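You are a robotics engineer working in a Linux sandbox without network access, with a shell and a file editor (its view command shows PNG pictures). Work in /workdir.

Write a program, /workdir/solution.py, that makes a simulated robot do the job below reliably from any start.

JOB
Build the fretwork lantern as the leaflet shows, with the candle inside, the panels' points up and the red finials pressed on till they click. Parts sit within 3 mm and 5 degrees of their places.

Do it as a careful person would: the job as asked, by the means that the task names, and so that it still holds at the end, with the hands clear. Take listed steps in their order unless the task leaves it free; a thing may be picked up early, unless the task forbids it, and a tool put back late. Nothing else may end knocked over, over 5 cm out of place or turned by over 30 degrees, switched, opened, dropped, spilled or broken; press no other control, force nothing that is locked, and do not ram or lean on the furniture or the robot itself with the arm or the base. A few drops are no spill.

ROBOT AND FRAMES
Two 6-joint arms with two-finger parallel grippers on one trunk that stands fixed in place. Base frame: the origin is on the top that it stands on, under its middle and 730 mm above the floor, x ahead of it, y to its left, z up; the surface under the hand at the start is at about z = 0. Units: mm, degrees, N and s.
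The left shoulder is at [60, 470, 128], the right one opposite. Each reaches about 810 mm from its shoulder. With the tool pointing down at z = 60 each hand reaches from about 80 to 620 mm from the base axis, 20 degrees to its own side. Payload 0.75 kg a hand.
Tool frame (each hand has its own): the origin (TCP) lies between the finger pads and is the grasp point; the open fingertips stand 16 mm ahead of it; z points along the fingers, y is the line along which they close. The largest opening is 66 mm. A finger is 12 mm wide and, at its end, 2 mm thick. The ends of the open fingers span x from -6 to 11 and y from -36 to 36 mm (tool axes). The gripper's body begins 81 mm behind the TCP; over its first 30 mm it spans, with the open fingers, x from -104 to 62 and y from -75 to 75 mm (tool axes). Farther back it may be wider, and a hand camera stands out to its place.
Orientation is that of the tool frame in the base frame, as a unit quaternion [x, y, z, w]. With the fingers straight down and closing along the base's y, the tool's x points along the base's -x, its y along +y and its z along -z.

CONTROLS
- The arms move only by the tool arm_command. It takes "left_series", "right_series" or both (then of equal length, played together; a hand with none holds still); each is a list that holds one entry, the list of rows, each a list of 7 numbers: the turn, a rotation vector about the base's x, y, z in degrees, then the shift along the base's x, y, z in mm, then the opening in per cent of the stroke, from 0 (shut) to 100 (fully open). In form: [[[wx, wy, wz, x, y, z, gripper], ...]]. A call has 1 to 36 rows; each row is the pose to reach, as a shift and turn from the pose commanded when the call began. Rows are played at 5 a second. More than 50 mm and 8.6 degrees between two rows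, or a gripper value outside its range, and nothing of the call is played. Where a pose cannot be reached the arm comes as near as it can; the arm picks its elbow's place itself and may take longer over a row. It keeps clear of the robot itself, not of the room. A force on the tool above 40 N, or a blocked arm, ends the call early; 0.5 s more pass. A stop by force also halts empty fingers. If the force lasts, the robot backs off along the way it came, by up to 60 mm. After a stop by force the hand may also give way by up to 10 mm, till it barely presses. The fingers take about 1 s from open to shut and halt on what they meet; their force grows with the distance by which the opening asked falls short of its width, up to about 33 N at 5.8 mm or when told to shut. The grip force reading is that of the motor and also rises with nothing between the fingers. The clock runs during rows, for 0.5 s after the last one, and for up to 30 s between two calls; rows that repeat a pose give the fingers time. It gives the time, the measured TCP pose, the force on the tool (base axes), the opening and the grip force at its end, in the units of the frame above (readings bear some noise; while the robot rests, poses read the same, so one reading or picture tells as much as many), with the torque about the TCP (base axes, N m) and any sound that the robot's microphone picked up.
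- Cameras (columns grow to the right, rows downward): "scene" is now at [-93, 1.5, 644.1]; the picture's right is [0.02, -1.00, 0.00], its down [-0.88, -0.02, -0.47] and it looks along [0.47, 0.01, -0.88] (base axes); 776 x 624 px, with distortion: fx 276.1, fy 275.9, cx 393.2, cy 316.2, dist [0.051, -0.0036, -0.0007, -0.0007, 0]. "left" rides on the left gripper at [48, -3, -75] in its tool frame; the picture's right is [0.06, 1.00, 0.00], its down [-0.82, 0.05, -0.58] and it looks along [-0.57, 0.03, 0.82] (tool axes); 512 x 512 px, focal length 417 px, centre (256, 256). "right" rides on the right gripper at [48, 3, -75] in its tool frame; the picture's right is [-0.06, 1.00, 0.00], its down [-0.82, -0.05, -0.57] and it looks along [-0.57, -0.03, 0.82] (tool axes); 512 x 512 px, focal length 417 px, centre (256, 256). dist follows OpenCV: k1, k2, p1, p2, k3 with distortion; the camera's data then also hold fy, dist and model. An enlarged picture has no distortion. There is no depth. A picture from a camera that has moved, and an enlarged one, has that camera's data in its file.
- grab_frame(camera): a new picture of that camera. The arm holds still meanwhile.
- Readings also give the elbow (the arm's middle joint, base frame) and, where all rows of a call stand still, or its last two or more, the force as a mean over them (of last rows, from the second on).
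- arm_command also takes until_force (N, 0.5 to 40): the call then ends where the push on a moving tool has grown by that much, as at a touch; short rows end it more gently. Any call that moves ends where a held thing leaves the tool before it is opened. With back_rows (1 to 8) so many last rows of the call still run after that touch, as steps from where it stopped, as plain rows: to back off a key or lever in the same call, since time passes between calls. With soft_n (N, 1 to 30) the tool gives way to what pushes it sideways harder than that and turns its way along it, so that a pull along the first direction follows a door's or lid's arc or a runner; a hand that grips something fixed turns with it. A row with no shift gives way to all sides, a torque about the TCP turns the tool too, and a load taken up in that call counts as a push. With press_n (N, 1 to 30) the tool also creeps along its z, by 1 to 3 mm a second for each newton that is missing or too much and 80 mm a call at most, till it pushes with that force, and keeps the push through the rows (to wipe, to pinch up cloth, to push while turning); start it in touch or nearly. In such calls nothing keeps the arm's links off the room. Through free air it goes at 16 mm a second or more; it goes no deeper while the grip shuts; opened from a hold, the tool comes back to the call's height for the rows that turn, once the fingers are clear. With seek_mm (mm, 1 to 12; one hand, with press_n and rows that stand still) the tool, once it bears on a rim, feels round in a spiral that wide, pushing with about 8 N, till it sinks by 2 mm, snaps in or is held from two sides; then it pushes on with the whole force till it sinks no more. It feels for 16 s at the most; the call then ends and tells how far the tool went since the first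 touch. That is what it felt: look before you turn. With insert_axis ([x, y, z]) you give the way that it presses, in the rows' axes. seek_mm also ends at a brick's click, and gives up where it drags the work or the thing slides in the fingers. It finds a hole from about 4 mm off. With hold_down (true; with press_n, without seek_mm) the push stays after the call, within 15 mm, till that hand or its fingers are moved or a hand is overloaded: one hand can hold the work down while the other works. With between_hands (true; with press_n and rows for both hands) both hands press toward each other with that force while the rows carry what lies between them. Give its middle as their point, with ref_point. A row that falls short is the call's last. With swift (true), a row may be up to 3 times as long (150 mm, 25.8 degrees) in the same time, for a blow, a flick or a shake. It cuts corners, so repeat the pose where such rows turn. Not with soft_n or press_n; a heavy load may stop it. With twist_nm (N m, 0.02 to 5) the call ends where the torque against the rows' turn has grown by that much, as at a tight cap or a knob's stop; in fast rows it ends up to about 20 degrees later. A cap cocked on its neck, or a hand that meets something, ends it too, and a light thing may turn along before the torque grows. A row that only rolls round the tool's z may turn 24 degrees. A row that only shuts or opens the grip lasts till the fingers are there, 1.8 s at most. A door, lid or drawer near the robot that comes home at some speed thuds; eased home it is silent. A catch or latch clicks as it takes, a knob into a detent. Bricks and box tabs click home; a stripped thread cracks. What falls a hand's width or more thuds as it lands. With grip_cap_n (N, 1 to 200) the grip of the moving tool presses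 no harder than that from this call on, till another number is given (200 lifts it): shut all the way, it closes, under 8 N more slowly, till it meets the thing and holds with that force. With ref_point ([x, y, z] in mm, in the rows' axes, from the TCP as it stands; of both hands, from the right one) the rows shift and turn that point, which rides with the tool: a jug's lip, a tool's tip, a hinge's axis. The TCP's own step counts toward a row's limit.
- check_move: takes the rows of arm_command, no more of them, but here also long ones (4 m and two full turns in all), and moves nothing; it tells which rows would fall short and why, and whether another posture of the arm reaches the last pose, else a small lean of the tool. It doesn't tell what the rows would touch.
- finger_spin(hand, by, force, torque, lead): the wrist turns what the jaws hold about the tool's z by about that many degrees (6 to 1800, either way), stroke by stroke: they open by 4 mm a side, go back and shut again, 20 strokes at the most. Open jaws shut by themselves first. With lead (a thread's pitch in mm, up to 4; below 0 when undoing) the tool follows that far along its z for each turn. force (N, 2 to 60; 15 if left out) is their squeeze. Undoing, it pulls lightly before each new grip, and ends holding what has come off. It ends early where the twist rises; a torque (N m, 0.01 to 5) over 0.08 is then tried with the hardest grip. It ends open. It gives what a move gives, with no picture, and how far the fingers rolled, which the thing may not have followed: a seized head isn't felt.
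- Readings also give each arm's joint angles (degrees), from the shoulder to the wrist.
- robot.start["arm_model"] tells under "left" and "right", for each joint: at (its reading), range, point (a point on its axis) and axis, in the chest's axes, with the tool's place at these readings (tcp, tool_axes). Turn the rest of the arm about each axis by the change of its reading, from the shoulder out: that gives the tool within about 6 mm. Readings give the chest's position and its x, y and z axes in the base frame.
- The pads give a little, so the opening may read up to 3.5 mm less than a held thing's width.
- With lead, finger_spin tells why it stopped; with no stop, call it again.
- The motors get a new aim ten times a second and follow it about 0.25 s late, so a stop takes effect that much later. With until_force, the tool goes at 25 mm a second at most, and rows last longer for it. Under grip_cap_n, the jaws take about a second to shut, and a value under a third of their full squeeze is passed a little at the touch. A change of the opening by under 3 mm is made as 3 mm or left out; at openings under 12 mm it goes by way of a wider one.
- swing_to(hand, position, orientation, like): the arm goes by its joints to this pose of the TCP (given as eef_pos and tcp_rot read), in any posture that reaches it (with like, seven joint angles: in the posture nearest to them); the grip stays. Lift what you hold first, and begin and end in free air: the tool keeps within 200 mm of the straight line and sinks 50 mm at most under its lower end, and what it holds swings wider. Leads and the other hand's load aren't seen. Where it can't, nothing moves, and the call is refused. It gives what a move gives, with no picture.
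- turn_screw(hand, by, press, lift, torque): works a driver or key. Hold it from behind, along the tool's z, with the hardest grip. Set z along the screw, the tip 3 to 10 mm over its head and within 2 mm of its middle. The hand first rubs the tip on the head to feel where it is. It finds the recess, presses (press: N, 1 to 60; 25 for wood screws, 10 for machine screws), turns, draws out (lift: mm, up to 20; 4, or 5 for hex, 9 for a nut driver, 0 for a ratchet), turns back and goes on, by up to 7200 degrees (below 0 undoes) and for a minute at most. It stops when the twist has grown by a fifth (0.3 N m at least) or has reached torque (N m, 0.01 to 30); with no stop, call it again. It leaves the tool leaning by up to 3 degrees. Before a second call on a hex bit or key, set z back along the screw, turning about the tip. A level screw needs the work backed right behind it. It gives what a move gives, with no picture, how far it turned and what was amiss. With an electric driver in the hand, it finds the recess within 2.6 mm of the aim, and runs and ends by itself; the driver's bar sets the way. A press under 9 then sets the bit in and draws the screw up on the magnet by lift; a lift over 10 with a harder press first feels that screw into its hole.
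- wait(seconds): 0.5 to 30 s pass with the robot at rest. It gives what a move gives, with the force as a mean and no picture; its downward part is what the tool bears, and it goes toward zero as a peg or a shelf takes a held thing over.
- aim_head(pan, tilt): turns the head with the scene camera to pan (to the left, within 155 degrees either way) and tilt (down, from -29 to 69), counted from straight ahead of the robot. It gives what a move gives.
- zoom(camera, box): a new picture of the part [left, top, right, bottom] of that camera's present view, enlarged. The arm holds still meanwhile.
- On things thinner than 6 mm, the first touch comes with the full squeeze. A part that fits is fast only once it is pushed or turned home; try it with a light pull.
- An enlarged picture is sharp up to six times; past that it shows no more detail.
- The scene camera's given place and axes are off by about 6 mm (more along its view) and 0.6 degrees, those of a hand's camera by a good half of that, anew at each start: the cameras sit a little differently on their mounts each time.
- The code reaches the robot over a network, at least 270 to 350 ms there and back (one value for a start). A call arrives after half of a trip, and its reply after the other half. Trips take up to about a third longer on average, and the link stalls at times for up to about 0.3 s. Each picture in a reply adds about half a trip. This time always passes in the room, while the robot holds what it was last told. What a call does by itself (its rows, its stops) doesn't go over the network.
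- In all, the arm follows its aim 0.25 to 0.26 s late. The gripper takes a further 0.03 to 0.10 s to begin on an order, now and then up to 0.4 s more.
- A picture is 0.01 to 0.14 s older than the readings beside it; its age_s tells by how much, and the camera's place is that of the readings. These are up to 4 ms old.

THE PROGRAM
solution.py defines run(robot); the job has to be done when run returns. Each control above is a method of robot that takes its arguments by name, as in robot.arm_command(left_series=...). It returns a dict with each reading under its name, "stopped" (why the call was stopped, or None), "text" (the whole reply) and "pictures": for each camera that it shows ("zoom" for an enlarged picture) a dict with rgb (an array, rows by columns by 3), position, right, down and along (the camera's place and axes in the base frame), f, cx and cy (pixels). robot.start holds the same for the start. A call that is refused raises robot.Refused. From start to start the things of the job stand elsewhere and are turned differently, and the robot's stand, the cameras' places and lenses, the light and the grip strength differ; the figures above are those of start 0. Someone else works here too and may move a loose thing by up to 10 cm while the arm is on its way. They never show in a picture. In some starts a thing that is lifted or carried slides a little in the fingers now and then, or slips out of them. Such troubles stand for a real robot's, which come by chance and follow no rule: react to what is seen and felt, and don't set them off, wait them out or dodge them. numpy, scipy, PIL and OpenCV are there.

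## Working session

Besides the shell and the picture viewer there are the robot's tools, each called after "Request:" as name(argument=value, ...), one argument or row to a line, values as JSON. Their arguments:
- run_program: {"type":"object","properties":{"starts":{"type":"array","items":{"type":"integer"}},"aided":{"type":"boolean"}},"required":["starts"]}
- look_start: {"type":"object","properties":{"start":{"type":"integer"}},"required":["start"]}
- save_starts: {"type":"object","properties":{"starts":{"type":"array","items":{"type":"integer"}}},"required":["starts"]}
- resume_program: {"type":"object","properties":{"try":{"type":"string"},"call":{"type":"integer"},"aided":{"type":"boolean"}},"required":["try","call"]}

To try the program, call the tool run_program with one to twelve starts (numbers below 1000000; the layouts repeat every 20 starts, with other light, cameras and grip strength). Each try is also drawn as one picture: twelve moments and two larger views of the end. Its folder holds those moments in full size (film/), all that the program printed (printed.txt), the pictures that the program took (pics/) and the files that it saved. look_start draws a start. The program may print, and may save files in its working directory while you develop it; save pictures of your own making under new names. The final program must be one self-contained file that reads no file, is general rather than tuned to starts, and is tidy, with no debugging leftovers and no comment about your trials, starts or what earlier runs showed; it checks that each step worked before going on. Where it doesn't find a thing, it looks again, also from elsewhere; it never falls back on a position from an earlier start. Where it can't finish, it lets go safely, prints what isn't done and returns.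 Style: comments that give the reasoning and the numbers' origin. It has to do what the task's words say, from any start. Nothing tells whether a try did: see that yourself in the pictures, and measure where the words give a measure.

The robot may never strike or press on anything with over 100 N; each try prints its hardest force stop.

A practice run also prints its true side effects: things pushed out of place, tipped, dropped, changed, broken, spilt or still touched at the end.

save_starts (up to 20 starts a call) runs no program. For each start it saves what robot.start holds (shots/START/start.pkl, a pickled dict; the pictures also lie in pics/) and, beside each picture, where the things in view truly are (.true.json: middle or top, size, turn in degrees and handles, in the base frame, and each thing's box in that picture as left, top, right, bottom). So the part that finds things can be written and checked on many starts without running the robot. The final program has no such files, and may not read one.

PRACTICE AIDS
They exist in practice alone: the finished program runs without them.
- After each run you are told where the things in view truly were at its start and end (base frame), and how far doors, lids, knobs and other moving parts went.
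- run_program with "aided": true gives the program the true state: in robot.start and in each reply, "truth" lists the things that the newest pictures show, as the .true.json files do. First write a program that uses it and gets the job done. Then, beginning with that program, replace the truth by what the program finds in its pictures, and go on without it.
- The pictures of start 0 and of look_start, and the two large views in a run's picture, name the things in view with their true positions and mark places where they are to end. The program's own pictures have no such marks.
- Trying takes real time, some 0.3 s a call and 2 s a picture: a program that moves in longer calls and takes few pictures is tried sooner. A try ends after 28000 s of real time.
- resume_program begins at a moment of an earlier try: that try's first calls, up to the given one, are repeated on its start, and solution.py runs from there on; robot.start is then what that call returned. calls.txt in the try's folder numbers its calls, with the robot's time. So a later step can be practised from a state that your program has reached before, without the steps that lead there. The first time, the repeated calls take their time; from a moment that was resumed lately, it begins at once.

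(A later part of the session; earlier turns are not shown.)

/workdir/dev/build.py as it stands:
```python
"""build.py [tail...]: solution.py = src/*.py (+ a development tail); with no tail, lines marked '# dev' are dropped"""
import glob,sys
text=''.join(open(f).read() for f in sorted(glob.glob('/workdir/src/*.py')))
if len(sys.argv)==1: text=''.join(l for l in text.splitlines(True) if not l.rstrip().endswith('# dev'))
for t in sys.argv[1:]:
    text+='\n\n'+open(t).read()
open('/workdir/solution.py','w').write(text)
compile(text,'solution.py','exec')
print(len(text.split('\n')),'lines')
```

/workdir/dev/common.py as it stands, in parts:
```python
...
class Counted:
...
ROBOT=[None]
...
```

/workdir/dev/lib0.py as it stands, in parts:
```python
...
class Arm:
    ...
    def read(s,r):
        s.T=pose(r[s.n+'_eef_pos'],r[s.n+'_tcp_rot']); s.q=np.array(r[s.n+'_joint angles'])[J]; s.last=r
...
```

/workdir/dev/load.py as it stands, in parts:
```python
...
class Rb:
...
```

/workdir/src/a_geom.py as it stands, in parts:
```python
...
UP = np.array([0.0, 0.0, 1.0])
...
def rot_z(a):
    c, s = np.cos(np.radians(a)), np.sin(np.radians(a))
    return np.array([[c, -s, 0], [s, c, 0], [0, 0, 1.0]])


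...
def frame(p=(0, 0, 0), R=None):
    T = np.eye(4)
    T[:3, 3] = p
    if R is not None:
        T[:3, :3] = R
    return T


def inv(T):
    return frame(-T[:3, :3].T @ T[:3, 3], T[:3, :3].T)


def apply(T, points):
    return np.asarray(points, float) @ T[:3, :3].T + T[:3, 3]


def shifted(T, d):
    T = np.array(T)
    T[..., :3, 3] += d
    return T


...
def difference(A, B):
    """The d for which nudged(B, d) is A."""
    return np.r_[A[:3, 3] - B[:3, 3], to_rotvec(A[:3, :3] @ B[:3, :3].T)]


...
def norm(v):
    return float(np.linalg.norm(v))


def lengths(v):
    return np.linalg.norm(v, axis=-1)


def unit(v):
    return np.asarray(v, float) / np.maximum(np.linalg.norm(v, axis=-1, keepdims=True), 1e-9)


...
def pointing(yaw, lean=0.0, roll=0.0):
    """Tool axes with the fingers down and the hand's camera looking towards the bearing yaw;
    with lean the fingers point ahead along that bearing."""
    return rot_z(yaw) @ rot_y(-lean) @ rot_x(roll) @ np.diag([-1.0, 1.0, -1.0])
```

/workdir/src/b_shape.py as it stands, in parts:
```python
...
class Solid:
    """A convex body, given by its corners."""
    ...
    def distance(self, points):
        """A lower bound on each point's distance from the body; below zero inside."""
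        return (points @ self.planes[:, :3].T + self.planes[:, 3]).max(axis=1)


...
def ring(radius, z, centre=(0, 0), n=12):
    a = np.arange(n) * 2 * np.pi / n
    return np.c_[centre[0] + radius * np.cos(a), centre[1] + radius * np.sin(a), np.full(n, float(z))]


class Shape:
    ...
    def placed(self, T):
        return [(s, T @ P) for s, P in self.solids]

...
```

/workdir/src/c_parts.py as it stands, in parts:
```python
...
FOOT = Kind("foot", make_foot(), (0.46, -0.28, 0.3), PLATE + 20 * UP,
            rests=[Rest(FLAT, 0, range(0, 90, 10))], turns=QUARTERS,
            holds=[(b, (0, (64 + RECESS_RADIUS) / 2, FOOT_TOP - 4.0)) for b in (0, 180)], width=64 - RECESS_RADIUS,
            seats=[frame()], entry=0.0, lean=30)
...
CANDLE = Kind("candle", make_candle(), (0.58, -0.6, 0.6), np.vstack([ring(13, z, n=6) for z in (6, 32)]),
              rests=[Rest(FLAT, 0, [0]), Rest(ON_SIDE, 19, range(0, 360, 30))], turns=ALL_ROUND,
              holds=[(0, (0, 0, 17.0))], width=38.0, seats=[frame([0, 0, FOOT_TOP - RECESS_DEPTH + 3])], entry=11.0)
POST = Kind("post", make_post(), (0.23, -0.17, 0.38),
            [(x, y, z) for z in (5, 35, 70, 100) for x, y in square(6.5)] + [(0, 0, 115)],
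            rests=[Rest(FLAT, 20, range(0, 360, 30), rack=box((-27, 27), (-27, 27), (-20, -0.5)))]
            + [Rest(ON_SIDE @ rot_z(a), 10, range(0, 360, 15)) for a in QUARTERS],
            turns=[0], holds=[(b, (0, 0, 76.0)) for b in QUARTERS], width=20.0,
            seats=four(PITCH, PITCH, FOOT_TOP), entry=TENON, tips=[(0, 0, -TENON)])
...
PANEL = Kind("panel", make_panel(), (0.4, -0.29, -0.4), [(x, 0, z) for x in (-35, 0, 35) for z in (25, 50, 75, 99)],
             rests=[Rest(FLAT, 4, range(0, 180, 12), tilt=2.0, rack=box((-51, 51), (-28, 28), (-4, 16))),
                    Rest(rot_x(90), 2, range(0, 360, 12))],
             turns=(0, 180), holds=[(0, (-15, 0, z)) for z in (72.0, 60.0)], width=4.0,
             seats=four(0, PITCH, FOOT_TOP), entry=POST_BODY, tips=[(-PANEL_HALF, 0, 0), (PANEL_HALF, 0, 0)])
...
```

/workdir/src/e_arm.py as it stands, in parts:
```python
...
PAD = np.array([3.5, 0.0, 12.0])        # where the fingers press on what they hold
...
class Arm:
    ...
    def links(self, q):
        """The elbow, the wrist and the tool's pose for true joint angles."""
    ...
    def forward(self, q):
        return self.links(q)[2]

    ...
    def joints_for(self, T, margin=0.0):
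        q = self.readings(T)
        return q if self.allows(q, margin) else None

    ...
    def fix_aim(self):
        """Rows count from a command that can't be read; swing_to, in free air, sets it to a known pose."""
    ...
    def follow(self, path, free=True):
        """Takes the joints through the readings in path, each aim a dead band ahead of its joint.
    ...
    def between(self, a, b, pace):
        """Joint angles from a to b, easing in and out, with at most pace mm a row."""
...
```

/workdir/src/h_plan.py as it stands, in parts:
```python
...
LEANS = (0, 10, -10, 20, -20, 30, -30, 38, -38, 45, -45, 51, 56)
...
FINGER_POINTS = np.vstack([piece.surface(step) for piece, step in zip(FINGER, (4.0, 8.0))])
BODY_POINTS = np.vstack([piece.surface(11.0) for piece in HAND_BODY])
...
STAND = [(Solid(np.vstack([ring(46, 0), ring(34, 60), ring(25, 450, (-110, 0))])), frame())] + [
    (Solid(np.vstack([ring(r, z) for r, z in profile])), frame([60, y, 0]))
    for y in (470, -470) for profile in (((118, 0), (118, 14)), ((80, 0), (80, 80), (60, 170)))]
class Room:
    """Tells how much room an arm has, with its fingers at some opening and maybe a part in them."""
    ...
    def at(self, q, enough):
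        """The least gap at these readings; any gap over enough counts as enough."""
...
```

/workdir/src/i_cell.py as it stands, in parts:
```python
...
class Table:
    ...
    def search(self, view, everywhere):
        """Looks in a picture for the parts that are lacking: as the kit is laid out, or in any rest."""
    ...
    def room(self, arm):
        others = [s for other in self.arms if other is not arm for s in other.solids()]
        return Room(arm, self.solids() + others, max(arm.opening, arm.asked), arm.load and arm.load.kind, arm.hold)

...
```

```bash
cd /workdir; echo ==11; grep -E "site|direct|RELAY|ASIDE|TROUBLE| hold" runs/030_start11/log.txt | sed -E 's/ +/ /g' | cut -c1-170 | tail -22; echo ==14; dev/lg 030 14 0 99999 | grep -E "site|panel|TROUBLE| hold|finial|!" | cut -c1-190 | tail -48; echo ==16; grep -E "site|direct|RELAY|ASIDE" runs/030_start16/log.txt | cut -c1-170; cat dev/mock.py
```

```text
==11
177 430 hold [ 0.54 -0.33 0.68 -0.5 0.04 -0.45] 19.0
189 453 post direct left 0.0 lean 0 [275.6, 126.9, 20.6, 0.3, -0.2, -90.1] [222.3, 142.1, 22.0, 0.0, 0.0, -89.9]
197 473 hold [ 1.01 -0.94 -0.07 -0.1 0.08 -0.01] 19.0
225 520 post direct left 0.1 lean 0 [275.9, 235.1, 19.7, 0.0, -0.2, -0.1] [223.7, 231.9, 22.0, 0.0, 0.0, -0.2]
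233 538 hold [ 2.32 -0.97 0.1 -0.13 0.38 0.07] 19.3
253 571 panel direct left 2.9 lean 20 [406.0, 219.2, 3.0, -2.5, 0.3, 0.1] [131.9, 186.3, 22.0, 0.0, 0.0, 89.5]
261 590 hold [-0.19 -1.42 -0.82 0.16 -0.32 0.06] 2.8
261 590 TROUBLE the panel can't be put in its place as it is held
271 598 TROUBLE the panel can't be put in its place as it is held
287 629 panel direct left 2.9 lean 20 [406.0, 218.5, 4.2, -2.5, 0.4, 0.2] [131.9, 186.3, 22.0, 0.0, 0.0, 89.5]
289 632 panel direct left 2.9 lean 20 [405.7, 224.4, 3.3, -0.5, 0.5, 0.2] [131.9, 186.3, 22.0, 0.0, 0.0, 89.5]
297 648 hold [ 1.7 -1.37 -0.14 0.22 0.58 0.02] 2.8
297 648 TROUBLE the panel can't be put in its place as it is held
307 655 TROUBLE the panel can't be put in its place as it is held
339 725 panel direct left 2.9 lean 20 [406.1, 222.2, 19.1, -1.1, -0.2, 0.3] [131.9, 186.3, 22.0, 0.0, 0.0, 89.5]
341 728 TROUBLE the panel isn't where it was
351 735 panel direct left 2.9 lean 20 [403.0, 168.2, 5.2, 2.2, 0.6, 0.2] [131.9, 186.3, 22.0, 0.0, 0.0, 89.5]
355 764 TROUBLE the fingers can't get round the panel
365 772 panel direct left 2.9 lean 20 [403.4, 169.0, 2.2, 2.5, 1.8, 0.1] [131.9, 186.3, 22.0, 0.0, 0.0, 89.5]
367 797 panel direct left 3.0 lean 20 [403.8, 118.6, 4.5, 2.3, 0.5, 0.1] [131.9, 186.3, 22.0, 0.0, 0.0, 89.5]
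376 815 hold [ 1.17 -1.51 -0.47 0.19 0.19 0.06] 2.8
376 815 TROUBLE the panel can't be put in its place as it is held
==14
280 601 panel direct left 0.5 lean 10 [305.6, 319.1, 3.5, -3.0, 0.5, 0.3] [293.8, 32.1, 22.0, 0.0, 0.0, 74.3]
288 620 hold [-1.15 0.08 -0.43 0.34 -0.75 -0.09] 2.8
307 664 panel direct left 0.3 lean 10 [303.2, 267.7, 5.6, 1.8, 0.9, 0.3] [261.8, 88.9, 22.0, 0.0, 0.0, -15.6]
316 687 hold [-3.29 0.22 1.13 0.19 -0.56 -0.05] 2.8
334 726 panel direct left 0.7 lean 10 [298.1, 215.4, 10.8, 1.5, 1.7, 0.6] [205.2, 56.9, 22.0, 0.0, 0.0, 74.4]
341 742 hold [1.92 0.25 3.9 0.1 0.45 -0.14] 2.8
360 785 panel direct left 0.8 lean 10 [302.5, 168.2, 6.7, 2.0, 0.9, 0.2] [237.0, 0.2, 22.0, 0.0, 0.0, 164.4]
368 805 hold [-2.66 0.74 -0.74 -0.2 -1.52 -0.1 ] 2.8
368 805 TROUBLE the panel can't be put in its place as it is held
378 813 TROUBLE the panel can't be put in its place as it is held
394 844 panel direct left 0.8 lean 10 [302.9, 169.3, 4.1, 2.1, 2.2, 0.3] [237.0, 0.2, 22.0, 0.0, 0.0, 164.4]
401 857 hold [-2.06 0.49 -0.95 -0.01 -1.45 -0.08] 2.8
401 857 TROUBLE the panel can't be put in its place as it is held
411 865 TROUBLE the panel can't be put in its place as it is held
427 896 panel direct left 0.8 lean 10 [303.2, 169.2, 4.0, 2.2, 1.8, 0.3] [237.0, 0.2, 22.0, 0.0, 0.0, 164.4]
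435 911 hold [-2.21 0.25 0.03 0.2 -1.13 -0.06] 2.8
435 911 TROUBLE the panel can't be put in its place as it is held
445 919 TROUBLE the panel can't be put in its place as it is held
461 950 panel direct left 0.8 lean 10 [315.7, 169.3, 14.7, 1.5, -0.3, 1.2] [237.0, 0.2, 22.0, 0.0, 0.0, 164.4]
469 966 hold [12.96 0.65 1.07 -0.2 4.38 0.38] 2.8
506 1056 hold [0.13 0.86 2.46 0.98 -1.13 0.44] 33.9
527 1097 finial direct right 1.6 lean 0 [163.3, -269.5, -2.7, -0.5, 0.5, 75.0] [281.3, -12.1, 137.0, 0.0, 0.0, 44.4]
534 1116 hold [0.86 0.74 -0.65 0.04 -0.58 0.17] 21.3
554 1157 ! arm_command None ['heard: snap']
556 1162 finial direct right 3.1 lean 20 [201.8, -96.7, -3.9, -1.1, -0.1, 90.0] [306.1, 76.4, 137.0, 0.0, 0.0, 59.3]
565 1182 hold [0.3 0.66 -2.52 0.61 -0.4 0.02] 21.0
587 1233 ! arm_command None ['heard: snap']
589 1238 finial direct right 3.7 lean 20 [46.5, -288.8, -3.3, -0.5, -0.3, -15.0] [217.3, 101.3, 137.0, 0.0, 0.0, -75.7]
594 1253 ! arm_command None ["right hand out of reach, approached as far as the arm can: row 5 (row 5: the arm would meet the robot's body; short by 5.0 mm and 0.0 degrees)"]
594 1253 TROUBLE the right arm was stopped: out of reach
608 1268 finial direct right 3.2 lean 20 [45.8, -286.5, -1.6, -0.6, -0.3, -15.0] [217.3, 101.3, 137.0, 0.0, 0.0, -75.7]
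612 1283 ! arm_command None ["right hand out of reach, approached as far as the arm can: row 5 (row 5: the arm would meet the robot's body; short by 5.0 mm and 0.0 degrees)"]
612 1283 TROUBLE the right arm was stopped: out of reach
623 1292 finial direct right 3.2 lean 20 [45.9, -286.4, -1.7, -0.6, -0.3, -15.0] [217.3, 101.3, 137.0, 0.0, 0.0, -75.7]
627 1306 ! arm_command None ["right hand out of reach, approached as far as the arm can: row 5 (row 5: the arm would meet the robot's body; short by 5.0 mm and 0.0 degrees)"]
627 1306 TROUBLE the right arm was stopped: out of reach
638 1315 finial direct right 3.2 lean 20 [46.0, -286.3, -1.6, -0.6, -0.3, -15.0] [217.3, 101.3, 137.0, 0.0, 0.0, -75.7]
642 1330 ! arm_command None ["right hand out of reach, approached as far as the arm can: row 5 (row 5: the arm would meet the robot's body; short by 7.0 mm and 0.0 degrees)"]
642 1330 TROUBLE the right arm was stopped: out of reach
653 1338 finial direct right 3.2 lean 20 [45.9, -286.3, -1.6, -0.6, -0.4, -15.0] [217.3, 101.3, 137.0, 0.0, 0.0, -75.7]
657 1353 ! arm_command None ["right hand out of reach, approached as far as the arm can: row 5 (row 5: the arm would meet the robot's body; short by 6.0 mm and 0.0 degrees)"]
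657 1353 TROUBLE the right arm was stopped: out of reach
668 1361 finial direct right 3.2 lean 20 [46.0, -286.3, -1.7, -0.6, -0.4, -15.0] [217.3, 101.3, 137.0, 0.0, 0.0, -75.7]
672 1375 ! arm_command None ["right hand out of reach, approached as far as the arm can: row 4 (row 4: the arm would meet the robot's body; short by 5.0 mm and 0.0 degrees)"]
672 1375 TROUBLE the right arm was stopped: out of reach
683 1384 finial direct right 3.1 lean 20 [46.0, -286.4, -1.5, -0.6, -0.4, -15.0] [217.3, 101.3, 137.0, 0.0, 0.0, -75.7]
687 1399 ! arm_command None ["right hand out of reach, approached as far as the arm can: row 5 (row 5: the arm would meet the robot's body; short by 5.0 mm and 0.0 degrees)"]
687 1399 TROUBLE the right arm was stopped: out of reach
==16
55 134 site [310.0, 30.0, 0.0, 0.0, 0.0, 60.0] 9.9 foot [433.5, 58.3, 0.1, 0.0, -0.0, 45.5]
55 134 candle ASIDE left 4.0 lean 0 [242.7, -13.0, -0.2, 0.1, -0.2, -60.0] [170.0, 240.0, 0.0, 0.0, 0.0, -60.0]
69 181 finial ASIDE left 6.1 lean 10 [294.4, 108.7, -1.8, 0.1, 0.1, -75.0] [150.0, 320.0, 0.0, 0.0, 0.0, -60.0]
84 221 foot direct left 0.0 lean 0 [433.5, 58.3, 0.1, 0.0, 0.0, -44.5] [310.0, 30.0, 0.0, 0.0, 0.0, -30.0]
117 304 cup direct right 3.1 lean 0 [256.6, -178.4, -1.2, 0.3, 0.2, 60.0] [310.9, 28.5, 16.9, 0.1, -0.1, 59.9]
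140 347 candle direct left 0.6 lean 0 [172.0, 239.2, 0.2, 0.4, -0.3, -60.1] [310.6, 28.5, 20.2, 0.0, 0.0, -60.1]
163 396 post direct left 0.6 lean 10 [281.0, 335.1, 19.6, 0.1, -0.3, 0.2] [327.3, -34.4, 22.0, -0.0, -0.0, -120.1]
205 481 post direct left 0.0 lean 0 [281.9, 227.5, 18.9, 0.3, -0.2, -89.8] [373.8, 44.4, 22.0, 0.0, 0.0, -30.1]
248 566 post direct left 0.0 lean 0 [281.0, 281.0, 19.6, -0.2, -0.2, 90.6] [294.6, 90.5, 22.0, 0.0, 0.0, 59.8]
277 622 post direct left 0.3 lean 0 [281.3, 173.0, 20.0, 0.1, -0.4, 0.4] [248.4, 10.9, 22.0, 0.0, 0.0, 149.8]
exec(open('/workdir/dev/load.py').read())
def brief(T): return np.r_[T[:3,3],yaw_of(T)].round().astype(int).tolist()
VERB=len(sys.argv)>1 and sys.argv[1]=='-v'
LINES=[]
def log(*a):
    LINES.append(' '.join(map(str,a)))
    if VERB: print(*a)
def checkpoint(*a): pass
NAMES=dict(foot=FOOT,cup=CUP,votive=CANDLE,post=POST,panel=PANEL,roof=ROOF,finial=FINIAL,cowl=COWL)
class Mock(Job):
    ready=property(lambda s:s.arms)
    def __init__(s,n):
        rb=Rb(n); s.arms=[Arm(rb,'left'),Arm(rb,'right')]; s.head=sceneview(n); s.things=[]; s.racks=[]; s.site=None; s.placed=False; s.rows=0
        s.leaflet=find_leaflet(s.head) if 0 else []
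        for t in truths(n):
            k=next(v for w,v in NAMES.items() if w in t['name']); P=true_pose(t); P[2,3]=k.rests[0].pose[2,3]
            s.things.append(Thing(k,P,k.rests[0]))
            if k.rests[0].rack: s.racks.append((k.rests[0].rack,P))
        s.foot=s.loose(FOOT)[0]
        for a in s.arms: a.q=a.joints_for(frame([250,-430*a.side,260],pointing(0)))
    def go(s,arm,q,opening=None):
        if q is None: raise Trouble('reach')
        if opening is not None: arm.asked=arm.opening=opening
        r=s.room(arm).route(q); s.rows+=len(r); arm.q=q
        if arm.load: s.top=max(apply(arm.tool_at(k)@arm.hold,arm.load.kind.cloud)[:,2].min() for k in r); log('      carried at',round(s.top))
    def take(s,plan,lift):
        arm=plan.arm; s.use(arm); T=plan.source@plan.grasp; s.go(arm,s.vantage(arm,T),plan.thing.kind.opening)
        arm.load,arm.hold=plan.thing,inv(plan.grasp); arm.q=arm.joints_for(shifted(T,lift*UP)); arm.asked=0; arm.opening=plan.thing.kind.width; return True
    def drop(s,arm,goal):
        t=arm.load; t.pose=goal; T=goal@inv(arm.hold); arm.load=arm.hold=None; arm.asked=arm.opening=t.kind.opening
        arm.q=arm.joints_for(shifted(T,-BACK_OFF*T[:3,2])); t.rest=t.kind.standing; return t
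    def set_down(s,arm,goal):
        s.go(arm,arm.joints_for(shifted(goal,12*UP)@inv(arm.hold))); s.drop(arm,goal)
    def calibrate_all(s): s.use(None)
    def install(s,kind,place):
        goals,rise=[s.foot.pose@place],s.rise(kind)
        if not s.loose(kind): return
        arm=s.fetch(s.loose(kind),goals,rise); goal=s.station(arm,goals,rise)
        s.go(arm,arm.joints_for(shifted(goal,rise*UP)@inv(arm.hold)))
        t=s.drop(arm,goal); t.pose=goals[0]; t.seat=t.place=place
for n in [int(a) for a in sys.argv[1:] if a!='-v'] or range(20):
    LINES.clear(); t0=time.time(); j=Mock(n); err=''
    try:
        j.choose_site(); t1=time.time()-t0; j.place_foot()
        for kind in KIT[1:]:
            for place in kind.seats: j.install(kind,place)
    except Trouble as e: err='FAIL '+str(e)
    P=[l.split() for l in LINES if ' lean ' in l]
    print(n,LINES[0],'%.0f/%.0fs'%(t1,time.time()-t0),err,'\n    ',' '.join('%s%s%s:%s/%s'%(p[0][:3],{'direct':'','RELAY':'*','ASIDE':'+'}[p[1]],p[2][0].upper(),p[3],p[5]) for p in P),flush=True)
```

```bash
cd /workdir; awk '$1>=590 && $1<=596' runs/030_start14/plays.txt | cut -d' ' -f1-14; awk '$1>=609 && $1<=613' runs/030_start14/plays.txt | cut -d' ' -f1-14; grep -h calibrated runs/030_start14/log.txt | tail -1; python3 - <<'E'
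import glob,numpy as np
A=np.vstack([np.loadtxt(f) for f in glob.glob('/workdir/runs/0[23]*/plays.txt')])
for s in (1,-1):
    B=A[A[:,1]==s]; B=B[np.argsort(-B[:,2])][:14]; print(np.round(B[:,[0,2,3,4,5,6,7,8]],1))
E
```

```text
590 -1 13.244 -31.369 111.486 -2.896 99.611 12.934 13.549 -31.319 111.795 -3.0 99.7 13.2
591 1 65.985 -23.519 149.557 20.428 60.186 68.097 66.056 -23.009 149.665 20.3 60.3 68.1
593 1 68.68 -20.56 151.442 22.288 54.86 68.322 68.628 -20.032 151.535 22.3 54.8 68.2
594 1 71.163 -16.791 153.282 24.735 49.269 66.974 71.154 -16.275 153.406 24.7 49.3 66.9
595 -1 13.272 -31.401 111.432 -2.927 99.679 12.956 13.568 -31.219 111.868 -3.0 99.8 13.2
596 -1 13.29 -31.301 111.505 -2.927 99.779 12.956 13.247 -31.178 111.876 -2.9 99.8 12.9
609 1 66.528 -23.052 148.62 20.626 60.474 68.814 66.279 -22.576 148.809 20.7 60.4 68.6
611 1 68.975 -20.454 151.321 22.151 55.0 68.522 68.935 -20.039 151.474 22.0 55.1 68.5
612 1 71.079 -17.309 153.546 24.165 49.273 67.474 70.986 -16.896 153.744 24.1 49.3 67.4
613 -1 12.968 -30.764 112.029 -2.881 99.408 12.62 13.061 -30.707 112.706 -3.0 99.4 12.7
85 220 calibrated [248.9, 45.2, 0.1, -0.1, 0.0, -105.1] [-0.47 -0.05  0.06 -0.01  0.05 -0.05] [13, 9] [-1.02 -0.16  0.25  2.91 -1.22 -0.62 -3.04 -1.37  1.44  0.03 -0.01  0.03  0.18  1.29  0.55] [-0.68  0.09 -0.37  1.97 -0.73 -0.38 -2.1   0.57  6.4   0.1   0.   -0.01 -0.6  -1.83  0.21]
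[[ 553.    73.3   17.1  120.5   93.5   23.8 -110.8   73.1]
 [ 555.    73.3   15.4  120.1   87.9   23.9 -104.9   73.1]
 [ 552.    73.3   17.2  120.4   94.1   23.8 -111.2   73.1]
 [ 554.    73.3   17.2  120.4   93.5   23.8 -110.6   73.1]
 [ 585.    72.9   28.7   55.3    2.4   93.7   46.4   72.9]
 [ 586.    72.9   30.1   56.5    2.    93.7   46.4   72.9]
 [ 584.    72.9   28.8   54.2    2.4   94.6   46.4   72.9]
 [ 587.    72.9   30.5   56.8    1.9   93.7   46.4   72.9]
 [ 588.    72.9   28.7   55.3    2.4   93.7   46.4   72.9]
 [ 583.    72.9   28.8   54.3    2.4   94.5   46.3   72.9]
 [ 580.    72.9   29.3   51.5    2.5   97.1   46.5   73. ]
 [ 582.    72.9   28.9   54.2    2.4   94.5   46.1   72.9]
 [ 589.    72.9   29.1   50.7    2.6   98.    46.7   72.9]
 [ 581.    72.8   28.8   54.4    2.4   94.7   46.2   72.9]]
[[ 3.47e+02  7.32e+01  2.39e+01  7.13e+01 -1.18e+01  7.76e+01 -1.22e+02
   7.31e+01]
 [ 5.70e+02  7.29e+01  2.32e+01  6.22e+01  9.00e-01  9.38e+01  4.38e+01
   7.30e+01]
 [ 5.72e+02  7.29e+01  2.31e+01  6.40e+01  7.00e-01  9.19e+01  4.38e+01
   7.30e+01]
 [ 5.73e+02  7.29e+01  2.30e+01  6.41e+01  6.00e-01  9.19e+01  4.38e+01
   7.30e+01]
 [ 5.74e+02  7.29e+01  2.31e+01  6.40e+01  6.00e-01  9.19e+01  4.37e+01
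   7.30e+01]
 [ 5.76e+02  7.29e+01  2.44e+01  6.60e+01  4.00e-01  9.09e+01  4.37e+01
   7.31e+01]
 [ 5.75e+02  7.29e+01  2.31e+01  6.49e+01  6.00e-01  9.09e+01  4.37e+01
   7.29e+01]
 [ 5.78e+02  7.29e+01  2.31e+01  6.49e+01  6.00e-01  9.09e+01  4.37e+01
   7.28e+01]
 [ 5.77e+02  7.29e+01  2.48e+01  6.64e+01  4.00e-01  9.09e+01  4.37e+01
   7.31e+01]
 [ 5.71e+02  7.29e+01  2.30e+01  6.42e+01  6.00e-01  9.20e+01  4.38e+01
   7.28e+01]
 [ 2.82e+02  7.28e+01  2.44e+01  7.15e+01  1.40e+00  8.08e+01  5.40e+01
   7.30e+01]
 [ 2.92e+02  7.28e+01  2.39e+01  7.38e+01  1.50e+00  7.85e+01  5.38e+01
   7.29e+01]
 [ 3.78e+02  7.28e+01  2.12e+01  7.33e+01 -5.60e+00  9.38e+01 -3.20e+01
   7.25e+01]
 [ 2.91e+02  7.27e+01  2.37e+01  7.25e+01  1.50e+00  8.02e+01  5.38e+01
   7.28e+01]]
```

```bash
cd /workdir; cat > dev/t_self.py <<'E'
import re
def run(robot):
    ROBOT[0]=Counted(robot)
    arm=Arm(robot,'right'); other=Arm(robot,'left')
    for a in (other,arm):
        a.fix_aim(); a.follow(a.between(a.q,a.joints_for(frame([250,-430*a.side,260],pointing(0))),30))
    rng=np.random.default_rng(1); out=[]
    for n in range(260):
        while True:
            b=np.radians(rng.uniform(-20,100)); r=rng.uniform(60,210)
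            T=frame(arm.shoulder*(1,1,0)+(r*np.cos(b),r*np.sin(b),rng.choice([15,30,80,200])),pointing(rng.uniform(-180,180),rng.uniform(-40,50)))
            q=arm.joints_for(T,1)
            if q is not None and abs(q[3])<90: break
        far=shifted(T,130*unit((T[:3,3]-arm.shoulder)*(1,1,0))); q0=arm.joints_for(far)
        if q0 is None: continue
        path=np.vstack([np.linspace(arm.aim,q0,7)[1:],np.linspace(q0,q,31)[1:]])
        start=arm.forward(arm.aim)
        rows=[np.r_[np.roll(difference(arm.forward(a),start),3),100].tolist() for a in path]
        try: t=robot.check_move(right_series=[rows])['text']
        except robot.Refused as e: t='REF '+str(e)
        out.append((path,t))
    pickle.dump(out,open('self.pkl','wb'))
E
python3 dev/build.py dev/common.py dev/t_self.py
```

```text
2097 lines
```

Request:
run_program(
  starts=[14],
)

```text
start 14: the program ran to its end; ended at 106 s after 259 calls; force stops 0; side effects: none; picture: runs/031_start14/film.png
truly, at the start (base frame, mm): lantern foot middle [318.0, 47.0, 11.0], turned -3.0 degrees; grooved post middle [173.0, 336.0, 75.0], turned 0.0 degrees; fretwork panel middle [303.0, 322.0, 56.0], turned 0.0 degrees; grooved post middle [173.0, 282.0, 75.0], turned 90.0 degrees; fretwork panel middle [303.0, 268.0, 56.0], turned 0.0 degrees; grooved post middle [173.0, 228.0, 75.0], turned -90.0 degrees; fretwork panel middle [303.0, 218.0, 56.0], turned 0.0 degrees; grooved post middle [173.0, 174.0, 75.0], turned 0.0 degrees; fretwork panel middle [303.0, 168.0, 56.0], turned 0.0 degrees; brass candle cup middle [213.0, -175.0, 7.0], turned 151.0 degrees; votive candle middle [8.0, -204.0, 20.0], turned -136.0 degrees; lantern roof middle [333.0, -125.0, 14.0], turned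 -98.0 degrees; brass cowl middle [295.0, -285.0, 20.0], turned -13.0 degrees; wooden finial middle [197.0, -95.0, 12.0], turned -52.0 degrees; wooden finial middle [159.0, -267.0, 12.0], turned -49.0 degrees; wooden finial middle [43.0, -286.0, 12.0], turned -20.0 degrees
truly, at the end (base frame, mm): lantern foot middle [318.0, 47.0, 11.0], turned -3.0 degrees; grooved post middle [173.0, 336.0, 75.0], turned 0.0 degrees; fretwork panel middle [303.0, 322.0, 56.0], turned 0.0 degrees; grooved post middle [173.0, 282.0, 75.0], turned 90.0 degrees; fretwork panel middle [303.0, 268.0, 56.0], turned 0.0 degrees; grooved post middle [173.0, 228.0, 75.0], turned -90.0 degrees; fretwork panel middle [303.0, 218.0, 56.0], turned 0.0 degrees; grooved post middle [173.0, 174.0, 75.0], turned 0.0 degrees; fretwork panel middle [303.0, 168.0, 56.0], turned 0.0 degrees; brass candle cup middle [213.0, -175.0, 7.0], turned 151.0 degrees; votive candle middle [8.0, -204.0, 20.0], turned -136.0 degrees; lantern roof middle [333.0, -125.0, 14.0], turned -98.0 degrees; brass cowl middle [295.0, -285.0, 20.0], turned -13.0 degrees; wooden finial middle [197.0, -95.0, 12.0], turned -52.0 degrees; wooden finial middle [159.0, -267.0, 12.0], turned -49.0 degrees; wooden finial middle [43.0, -286.0, 12.0], turned -20.0 degrees
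```

```bash
cd /workdir; cat > /tmp/s.py <<'E'
exec(open('/workdir/dev/load.py').read())
import re,collections
out=pickle.load(open('runs/031_start14/self.pkl','rb'))
arm=Arm(Rb(14),'right'); room=Room(arm,STAND,66.)
print(collections.Counter(re.sub(r'[\d.]+','#',t)[:200] for p,t in out).most_common(4))
def feats(q):
    e,w,T=arm.links(q); B=apply(T,BODY_POINTS); F=apply(T,room.points[:len(FINGER_POINTS)*2])
    up=lambda P:lengths(P-arm.shoulder-np.clip((P-arm.shoulder)@unit(e-arm.shoulder),0,300)[:,None]*unit(e-arm.shoulder)).min()
    return [room.at(q,60),lengths(B-arm.shoulder).min(),up(B),lengths((F-arm.shoulder)[:,:2]).min(),norm((T[:3,3]-arm.shoulder)[:2]),T[2,3]]
R=[];OK=[]
for p,t in out:
    m=re.search(r'row (\d+): the arm would meet',t)
    if m: k=int(m[1])-1; R.append(np.r_[k,p[k],feats(p[k])])
    else: OK.append(np.r_[0,p[-1],feats(p[-1])])
R=np.array(R);OK=np.array(OK); np.set_printoptions(precision=0,suppress=True,linewidth=200)
print(len(R),len(OK)); print(R[np.argsort(-R[:,7])][:45]); print(); print(OK[np.argsort(OK[:,7])][:12])
E
python3 /tmp/s.py
```

```text
[('every row is in reach', 152), ('right hand would fall short: row #, #, #, #, #, #, #, #, #, #, #, #, #, #, #, #, #, #, #, #, #, #, #, #, #, #, #, #, #, #, # (row #: joint # at its end (# is at the shoulder); short by # mm and # degr', 12), ("right hand would fall short: row #, #, #, #, #, #, #, #, #, #, #, #, #, #, #, # (row #: the arm would meet the robot's body; short by # mm and # degrees; no clear posture reaches the last pose from he", 9), ("right hand would fall short: row #, #, #, #, #, #, #, #, #, #, #, #, #, # (row #: the arm would meet the robot's body; short by # mm and # degrees; no clear posture reaches the last pose from here)", 6)]
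91 164
[[   5.   73.   -6.  130.   20.   67. -126.   60.  182.  174.  191.  253.   80.]
 [   5.   59.  -18.  122.   30.   97. -124.   60.  203.  160.  155.  216.  200.]
 [  23.  -37.  -19.  142.   12.   78.   26.   31.  118.  114.  107.  148.   87.]
 [  20.  -32.  -12.  138.    9.   84.   15.   31.  135.  125.  112.  142.   87.]
 [  33.   32.   -6.  139.  -19.   86.  160.   30.  122.  101.  107.  144.   81.]
 [  20.  -14.  -17.  141.   11.   82.   20.   28.  124.  120.  106.  139.   87.]
 [  19.   57.  -29.  146.   -5.   76.  -21.   25.  101.  100.   97.  131.   90.]
 [  20.  -20.  -23.  144.   15.   77.   33.   23.   99.   96.   91.  143.   88.]
 [  31.  -42.  -21.  144.   17.   75. -142.   22.   96.   93.   96.  153.   83.]
 [  32.   46.  -30.  148.   -4.   72.  -20.   21.   96.   96.  100.  134.   83.]
 [  17.  -19.  -18.  149.   10.   57.   42.   16.   99.   99.  106.  167.   39.]
 [  33.   12.  -24.  155.    2.   48.  -36.   15.  105.  105.  112.  166.   32.]
 [  24.  -12.  -35.  149.   -3.   73.  -23.   15.   91.   91.   92.  130.   89.]
 [  24.   57.  -18.  149.  -11.   57.  140.   15.   92.   92.  104.  163.   37.]
 [  31.   19.  -22.  159.   43.   34.   92.   14.  100.  100.  138.  217.   33.]
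 [  33.   42.  -27.  157.    8.   45.  -51.   14.   89.   89.  103.  166.   32.]
 [  23.   43.  -20.  146.   22.   79.   35.   14.   89.   85.   85.  142.   85.]
 [  20.   40.   -9.  147.  -23.   64.  -34.   13.  102.  102.  108.  166.   35.]
 [  23.   -2.  -25.  153.   -2.   50. -135.   13.   87.   87.  107.  168.   39.]
 [  25.    3.   -6.  148.   30.   64.   34.   13.  100.  100.  109.  170.   33.]
 [  21.  -28.  -14.  149.   20.   60. -139.   13.   91.   91.  103.  165.   36.]
 [  30.  -39.  -50.  141.   23.  115.   45.   13.  123.   85.    7.   74.  198.]
 [  30.   20.  -17.  150.  -16.   56.  134.   13.   89.   89.  102.  165.   33.]
 [  32.   15.  -32.  160.  -10.   42.   42.   12.   91.   91.  106.  162.   33.]
 [  27.   65.  -23.  150.  -33.   74.  132.   12.   84.   84.   95.  162.   84.]
 [  35.   57.  -28.  159.  -17.   40.   59.   12.   89.   89.  110.  176.   30.]
 [  17.   51.  -31.  148.  -18.   70.  117.   12.   88.   88.   92.  154.   88.]
 [  34.   73.  -27.  156.    1.   48.  -33.   11.   98.   98.  104.  155.   31.]
 [  30.   27.  -20.  152.  -17.   54.  -59.   11.   88.   88.  102.  165.   34.]
 [  32.  -15.  -40.  152.   -2.   65.   32.   11.   85.   85.   90.  139.   83.]
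 [  19.   13.  -16.  148.  -12.   60.  -33.   11.  101.  101.  104.  158.   38.]
 [  20.   59.  -17.  149.  -11.   60.  -34.   11.   97.   97.  101.  156.   38.]
 [  12.   37.  -11.  146.   18.   62.   33.   10.  105.  105.  109.  165.   35.]
 [  19.   39.  -36.  148.   -2.   67.  -95.    9.   84.   84.   87.  151.   91.]
 [  24.   58.  -24.  153.    8.   53.   71.    8.   84.   84.   98.  161.   38.]
 [  33.   57.  -22.  153.   -6.   48.   82.    8.   89.   89.  103.  171.   32.]
 [  27.    6.  -19.  151.    7.   60.   24.    8.  104.  104.  102.  145.   36.]
 [  34.   69.  -17.  155.  -34.   50.  -61.    8.   93.   93.  108.  183.   31.]
 [  15.    1.  -35.  149.  -11.   68.  102.    7.   84.   84.   87.  150.   90.]
 [  22.   66.   -9.  146.  -17.   66.  153.    7.  100.  100.  104.  154.   35.]
 [  25.   57.  -13.  148.   16.   63.   31.    7.   98.   98.  100.  154.   35.]
 [  20.   61.  -13.  148.   18.   63.   32.    6.   94.   94.   97.  153.   36.]
 [  21.   22.  -17.  151.   -6.   49.  131.    6.   96.   96.  107.  172.   23.]
 [  20.   59.  -26.  148.   23.   75.   46.    6.   82.   78.   82.  144.   87.]
 [  24.    1.  -10.  147.  -11.   67.  -18.    6.  111.  111.  103.  135.   35.]]

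[[   0.   58.  -63.  160.   -2.   80. -141.  -45.   35.   33.   24.   66.   80.]
 [   0.   56.  -32.  160.   -4.   46. -150.  -43.   34.   34.  100.  146.   30.]
 [   0.   40.   -9.  148.    5.   56. -169.  -10.   62.   61.  131.  154.   15.]
 [   0.   59.  -25.  160.  -52.   67.  130.   -9.   64.   64.   92.  186.   80.]
 [   0.    9.  -53.  161.    9.   52.  -25.   -8.   64.   64.  103.  154.   80.]
 [   0.   70.  -28.  161.  -30.   42.  -92.   -7.   67.   67.   98.  175.   30.]
 [   0.   11.    3.  143.   19.   67. -162.   -4.  118.  105.  117.  157.   15.]
 [   0.   43.    6.  139.  -31.   64.  150.   -4.  145.  145.  152.  210.   15.]
 [   0.   10.    4.  143.   23.   67. -159.   -4.  119.  117.  116.  163.   15.]
 [   0.  -33.   -2.  152.   46.   55. -145.   -4.  113.  112.  126.  197.   15.]
 [   0.  -23.   -1.  141.   17.   57. -146.   -4.  143.  143.  150.  206.   15.]
 [   0.  -42.   10.  137.   24.   72. -161.   -3.  144.  130.  138.  181.   15.]]
```

```bash
cd /workdir; cat >> /tmp/s.py <<'E'
import glob
A=np.vstack([np.loadtxt(f) for f in glob.glob('/workdir/runs/0[23]*/plays.txt')]); A=A[A[:,4]>125]
G=np.unique((A[:,2:8]/2).round()*2,axis=0,return_index=True)[1]; A=A[G]
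L=Arm(Rb(14),'left')
F=R[R[:,0]>6][:,1:7]
for prof in [((80,0),(80,80),(60,170)),((95,0),(95,170)),((100,0),(100,190)),((95,0),(95,150),(70,220)),((90,0),(100,190)),((90,0),(105,170),(90,200))]:
    S=[(Solid(np.vstack([ring(r,z) for r,z in p])),frame([60,y,0])) for y in (470,-470) for p in (((118,0),(118,14)),prof)]
    rr,rl=Room(arm,S,66.),Room(L,S,34.); r2=Room(arm,S,34.)
    for r in (rr,rl,r2): r.points=r.points[len(FINGER_POINTS)*2:]; r.reserve=r.reserve[len(FINGER_POINTS)*2:]
    g=np.sort([rr.at(q,60) for q in F])[::-1]; h=np.sort([(r2 if a[1]>0 else rl).at(a[2:8],60) for a in A])
    print(prof,g[:12],h[:14],len(h))
E
python3 /tmp/s.py | tail -6
```

```text
((80, 0), (80, 80), (60, 170)) [60. 51. 50. 49. 44. 35. 34. 33. 28. 28. 27. 27.] [15. 16. 17. 18. 18. 18. 18. 18. 18. 19. 19. 20. 20. 21.] 261
((95, 0), (95, 170)) [31. 27. 24. 24. 19. 16. 16. 13. 13. 11. 10.  7.] [-2. -2. -1. -1. -1.  1.  1.  1.  1.  2.  2.  8.  8.  9.] 261
((100, 0), (100, 190)) [22. 19. 19. 17. 14. 11. 11.  8.  8.  7.  5.  4.] [-12. -12. -11. -11. -10.  -7.  -7.  -6.  -6.  -5.  -4.  -4.  -4.  -3.] 261
((95, 0), (95, 150), (70, 220)) [35. 24. 24. 22. 22. 17. 16. 16. 13. 13. 10.  7.] [-7. -7. -7. -7. -3. -2. -2. -2. -2. -1. -1. -1.  1.  1.] 261
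((90, 0), (100, 190)) [24. 23. 23. 17. 15. 15. 12. 12. 10.  9.  8.  7.] [-12. -12. -11. -11. -10.  -6.  -4.  -4.  -3.  -3.  -2.  -2.  -2.  -1.] 261
((90, 0), (105, 170), (90, 200)) [21. 20. 20. 19. 12. 10.  8.  6.  5.  5.  4.  2.] [-20. -20. -20. -20. -16. -11.  -9.  -9.  -9.  -8.  -7.  -7.  -6.  -6.] 261
```

```bash
cd /workdir; cat >> /tmp/s.py <<'E'
print('---')
good=np.array([p[k] for p,t in out if t=='every row is in reach' for k in range(6,36,3)])
def P(qs,z): return np.array([apply(arm.forward(q),[0,0,z]) for q in qs])-arm.shoulder*(1,1,0)
for z in (0,-20,-40,-60,-80,-100,-130,-160):
    f,g=P(F,z),P(good,z)
    if z in(0,-60,-100):
        for lo in range(0,300,30):
            a=f[(f[:,2]>=lo)&(f[:,2]<lo+30)]; b=g[(g[:,2]>=lo)&(g[:,2]<lo+30)]
            if len(a): print(z,lo,np.sort(lengths(a[:,:2]))[::-1][:8],np.sort(lengths(a[:,:2]))[:2],'good',np.sort(lengths(b[:,:2]))[:5])
E
python3 /tmp/s.py | sed -n '/---/,$p'
```

```text
---
0 0 [194. 193. 188. 184. 183. 179. 176. 173.] [115. 137.] good [166. 172. 178. 180. 185.]
0 30 [217. 183. 171. 170. 168. 167. 166. 166.] [119. 121.] good [157. 158. 163. 167. 171.]
0 60 [162. 157. 156. 154. 153. 153. 150. 149.] [130. 131.] good [150. 151. 154. 159. 161.]
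0 90 [151. 144. 141. 136. 133.] [133. 136.] good [198. 211. 224. 238.]
0 180 [74.] [74.] good [68. 80. 84. 85. 85.]
-60 30 [184. 180. 170.] [170. 180.] good [206. 213. 219. 227. 232.]
-60 60 [194. 187. 185. 183. 178. 177. 176. 176.] [141. 145.] good [185. 188. 189. 189. 192.]
-60 90 [177. 174. 172. 171. 171. 170. 169. 167.] [141. 151.] good [153. 165. 178. 191. 204.]
-60 120 [171. 170. 165. 164. 162. 157. 156. 154.] [116. 116.] good [139. 145. 151. 155. 157.]
-60 150 [151. 144. 140. 132.] [132. 140.] good []
-60 240 [69.] [69.] good [68. 76. 80. 84. 86.]
-100 60 [190. 187. 183.] [183. 187.] good [215. 228. 231. 241. 245.]
-100 90 [193. 191. 189. 187. 186. 185. 183. 183.] [155. 159.] good [185. 186. 188. 196. 197.]
-100 120 [186. 185. 181. 180. 179. 178. 177. 177.] [143. 152.] good [149. 155. 162. 167. 175.]
-100 150 [192. 189. 178. 178. 173. 167. 163. 158.] [102. 103.] good [125. 137. 154. 166. 170.]
-100 180 [156. 152. 151. 150. 149. 143. 141. 139.] [114. 131.] good [139. 149. 152. 162. 164.]
-100 270 [74.] [74.] good [55. 67. 68. 86. 89.]
```

```bash
cd /workdir; cat >> /tmp/s.py <<'E'
print('+++')
TF=np.array([arm.forward(q) for q in F]); TG=np.array([arm.forward(q) for q in np.vstack([good,A[:,2:8]*1])])
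best=[]
for x0,y,z0,lo,h,zt in itertools.product((-30,-15,0,15),(0,30,50,70),(-60,-80,-100,-120),(0,60,100),(100,128,150),(0,1)):
    pts=np.array([(x0,y,z0,1),(x0,-y,z0,1),(x0,0,z0,1)]+[(0,0,z0+40,1)]*zt)
    def d(T):
        p=(pts@T.transpose(0,2,1))[...,:3]-arm.shoulder*(1,1,0); p[...,2]-=np.clip(p[...,2],lo,h); return lengths(p).min(axis=1)
    f,g=d(TF),d(TG); best.append(((g<f.max()).sum(),x0,y,z0,lo,h,zt,round(f.max()),round(np.median(f)),round(g.min())))
for b in sorted(best)[:8]: print(b,len(TG))
E
python3 /tmp/s.py | sed -n '/+++/,$p'
```

```text
+++
(np.int64(39), 0, 0, -80, 0, 100, 0, 188, 168, 144) 1781
(np.int64(39), 0, 0, -80, 60, 100, 0, 188, 168, 144) 1781
(np.int64(39), 0, 0, -80, 100, 100, 0, 188, 168, 144) 1781
(np.int64(40), -30, 0, -120, 0, 100, 1, 188, 167, 144) 1781
(np.int64(40), -30, 0, -120, 60, 100, 1, 188, 167, 144) 1781
(np.int64(40), -30, 0, -120, 100, 100, 1, 188, 167, 144) 1781
(np.int64(40), -15, 0, -120, 0, 100, 1, 188, 167, 144) 1781
(np.int64(40), -15, 0, -120, 60, 100, 1, 188, 167, 144) 1781
```

```bash
cd /workdir; cat > /tmp/p.py <<'E'
exec(open('/workdir/dev/load.py').read())
arm=Arm(Rb(14),'left')
site=frame([250,150,0],rot_z(90))
solids=FOOT.shape.placed(site)+[s for p in POST.seats for s in POST.shape.placed(site@p)]+CANDLE.shape.placed(site@CANDLE.seats[0])
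room=Room(arm,solids,PANEL.opening)
def gap(T):
    P=apply(T,room.points); return min((s.distance(apply(inv(U),P))-room.reserve[:len(P)]).min() for s,U in solids)
for b in (0,):
  for x in (-25,-15,0,15,25):
    for z in (60,72,84):
        row=[]
        for lean in sorted(LEANS):
            R,a=pointing(b,lean),np.radians(lean)
            G=frame(np.add((x,0,z),(4*np.cos(a)+5.5*abs(np.sin(a)))*UP)-R@PAD,R)
            T=site@PANEL.seats[0]@G
            row.append(min(gap(T),gap(shifted(T,-20*T[:3,2])),gap(shifted(T,-45*T[:3,2])),gap(shifted(T,20*UP))))
        print(x,z,np.round(row).astype(int))
print(sorted(LEANS))
E
python3 /tmp/p.py; grep -n "def pointing" -A8 src/a_geom.py; ls runs/030_start6/fit | sed -n 100,130p | tr '\n' ' '; dev/lg 030 6 325 345
```

```text
-25 60 [-5 -5 -2  4  1 -1 -1 -2 -2 -1 -1 -1 -1]
-25 72 [-2 -1  4  4  2 -1 -1 -1 -1 -1 -1 -1 -1]
-25 84 [ 2  4  4  4  3  1  0 -1 -1 -1 -1 -1 -1]
-15 60 [-2 -2 -2  1  8  4 -1 -2 -2 -2 -2 -2 -2]
-15 72 [-2 -2  1  7 11  6  2 -1 -1 -1 -1 -1 -1]
-15 84 [-1  4  6 13 12  8  5  2 -1 -1 -1 -1 -1]
0 60 [-2 -2 -2 -2  1  6  7  0 -2 -2 -2 -2 -2]
0 72 [-2 -2 -1  0  4 11 12  5  0 -1 -2 -2 -2]
0 84 [-1 -1  2  6 10 15 15 11  6  3  0 -1 -2]
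15 60 [-2 -2 -2 -2 -1 -1  3  1 -2 -2 -2 -2 -2]
15 72 [-1 -1 -1 -1 -1  0  5 11  5  2 -2 -2 -2]
15 84 [-1 -1 -1  0  2  4  8 12 10  5  5  1 -2]
25 60 [-1 -1 -1 -1 -1 -1 -1 -2 -3 -4 -4 -6 -6]
25 72 [-1 -1 -1 -1 -1 -1  0  2  1 -2 -2 -2 -2]
25 84 [-1 -1 -1 -1 -1  0  1  3  4  4  3  2 -2]
[-45, -38, -30, -20, -10, 0, 10, 20, 30, 38, 45, 51, 56]
112:def pointing(yaw, lean=0.0, roll=0.0):
113-    """Tool axes with the fingers down and the hand's camera looking towards the bearing yaw;
114-    with lean the fingers point ahead along that bearing."""
115-    return rot_z(yaw) @ rot_y(-lean) @ rot_x(roll) @ np.diag([-1.0, 1.0, -1.0])
116-
0306.jpg 0308.jpg 0309.jpg 0316.jpg 0317.jpg 0323.jpg 0324.jpg 0331.jpg 0332.jpg 0334.jpg 0339.jpg 0341.jpg 0342.jpg 0349.jpg 0350.jpg 0357.jpg 0358.jpg 0360.jpg 0366.jpg 0368.jpg 0369.jpg 0375.jpg 0376.jpg 0383.jpg 0384.jpg 0386.jpg 0391.jpg 0394.jpg 0395.jpg 0402.jpg 0403.jpg 325 708 lower 87 0.0 [1.16 0.28 86.44 0.09 0.04 -0.17] [1.6, -3.2, 0.9]
326 711 lower 59 0.0 [0.72 -1.56 60.24 -0.25 -0.24 -0.23] [2.2, -2.0, 0.3]
327 715 lower 31 0.0 [1.67 -0.23 32.27 -0.12 -0.19 -0.02] [1.2, -2.0, 0.4]
328 719 lower 0 3.0 [0.18 -1.22 0.31 -0.3 -0.13 -0.31] [-0.5, 0.9, 0.8]
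332 723 left at 0.88 130 [-0.78 -0.35 -0.05 0.03 -0.15 -0.18] 2
332 723 panel direct left 0.3 lean 10 [303.2, 271.6, 5.7, 1.8, 0.7, 0.7] [263.8, 87.0, 22.0, 0.0, 0.0, -15.3]
334 732 seen 0.93 [-0.09 3.66 -1.45 1.6 0.72 -0.43]
339 742 SLID 0.74 [-0.22 -0.75 -2.54 -0.09 9.25 0.17]
339 742 hold [11.7 -0.99 6.44 -0.05 9.36 0.37] 2.9
342 748 SLID 0.9 [0.88 0.04 -4.29 0.89 3.56 0.6 ]
342 748 try 0 miss [-5.46 0.72 24.65] 27.3 turn [0.77 3.67 0.42] F [0.4, -0.4, 0.5] reg [0.06 0.09 0.13]
```

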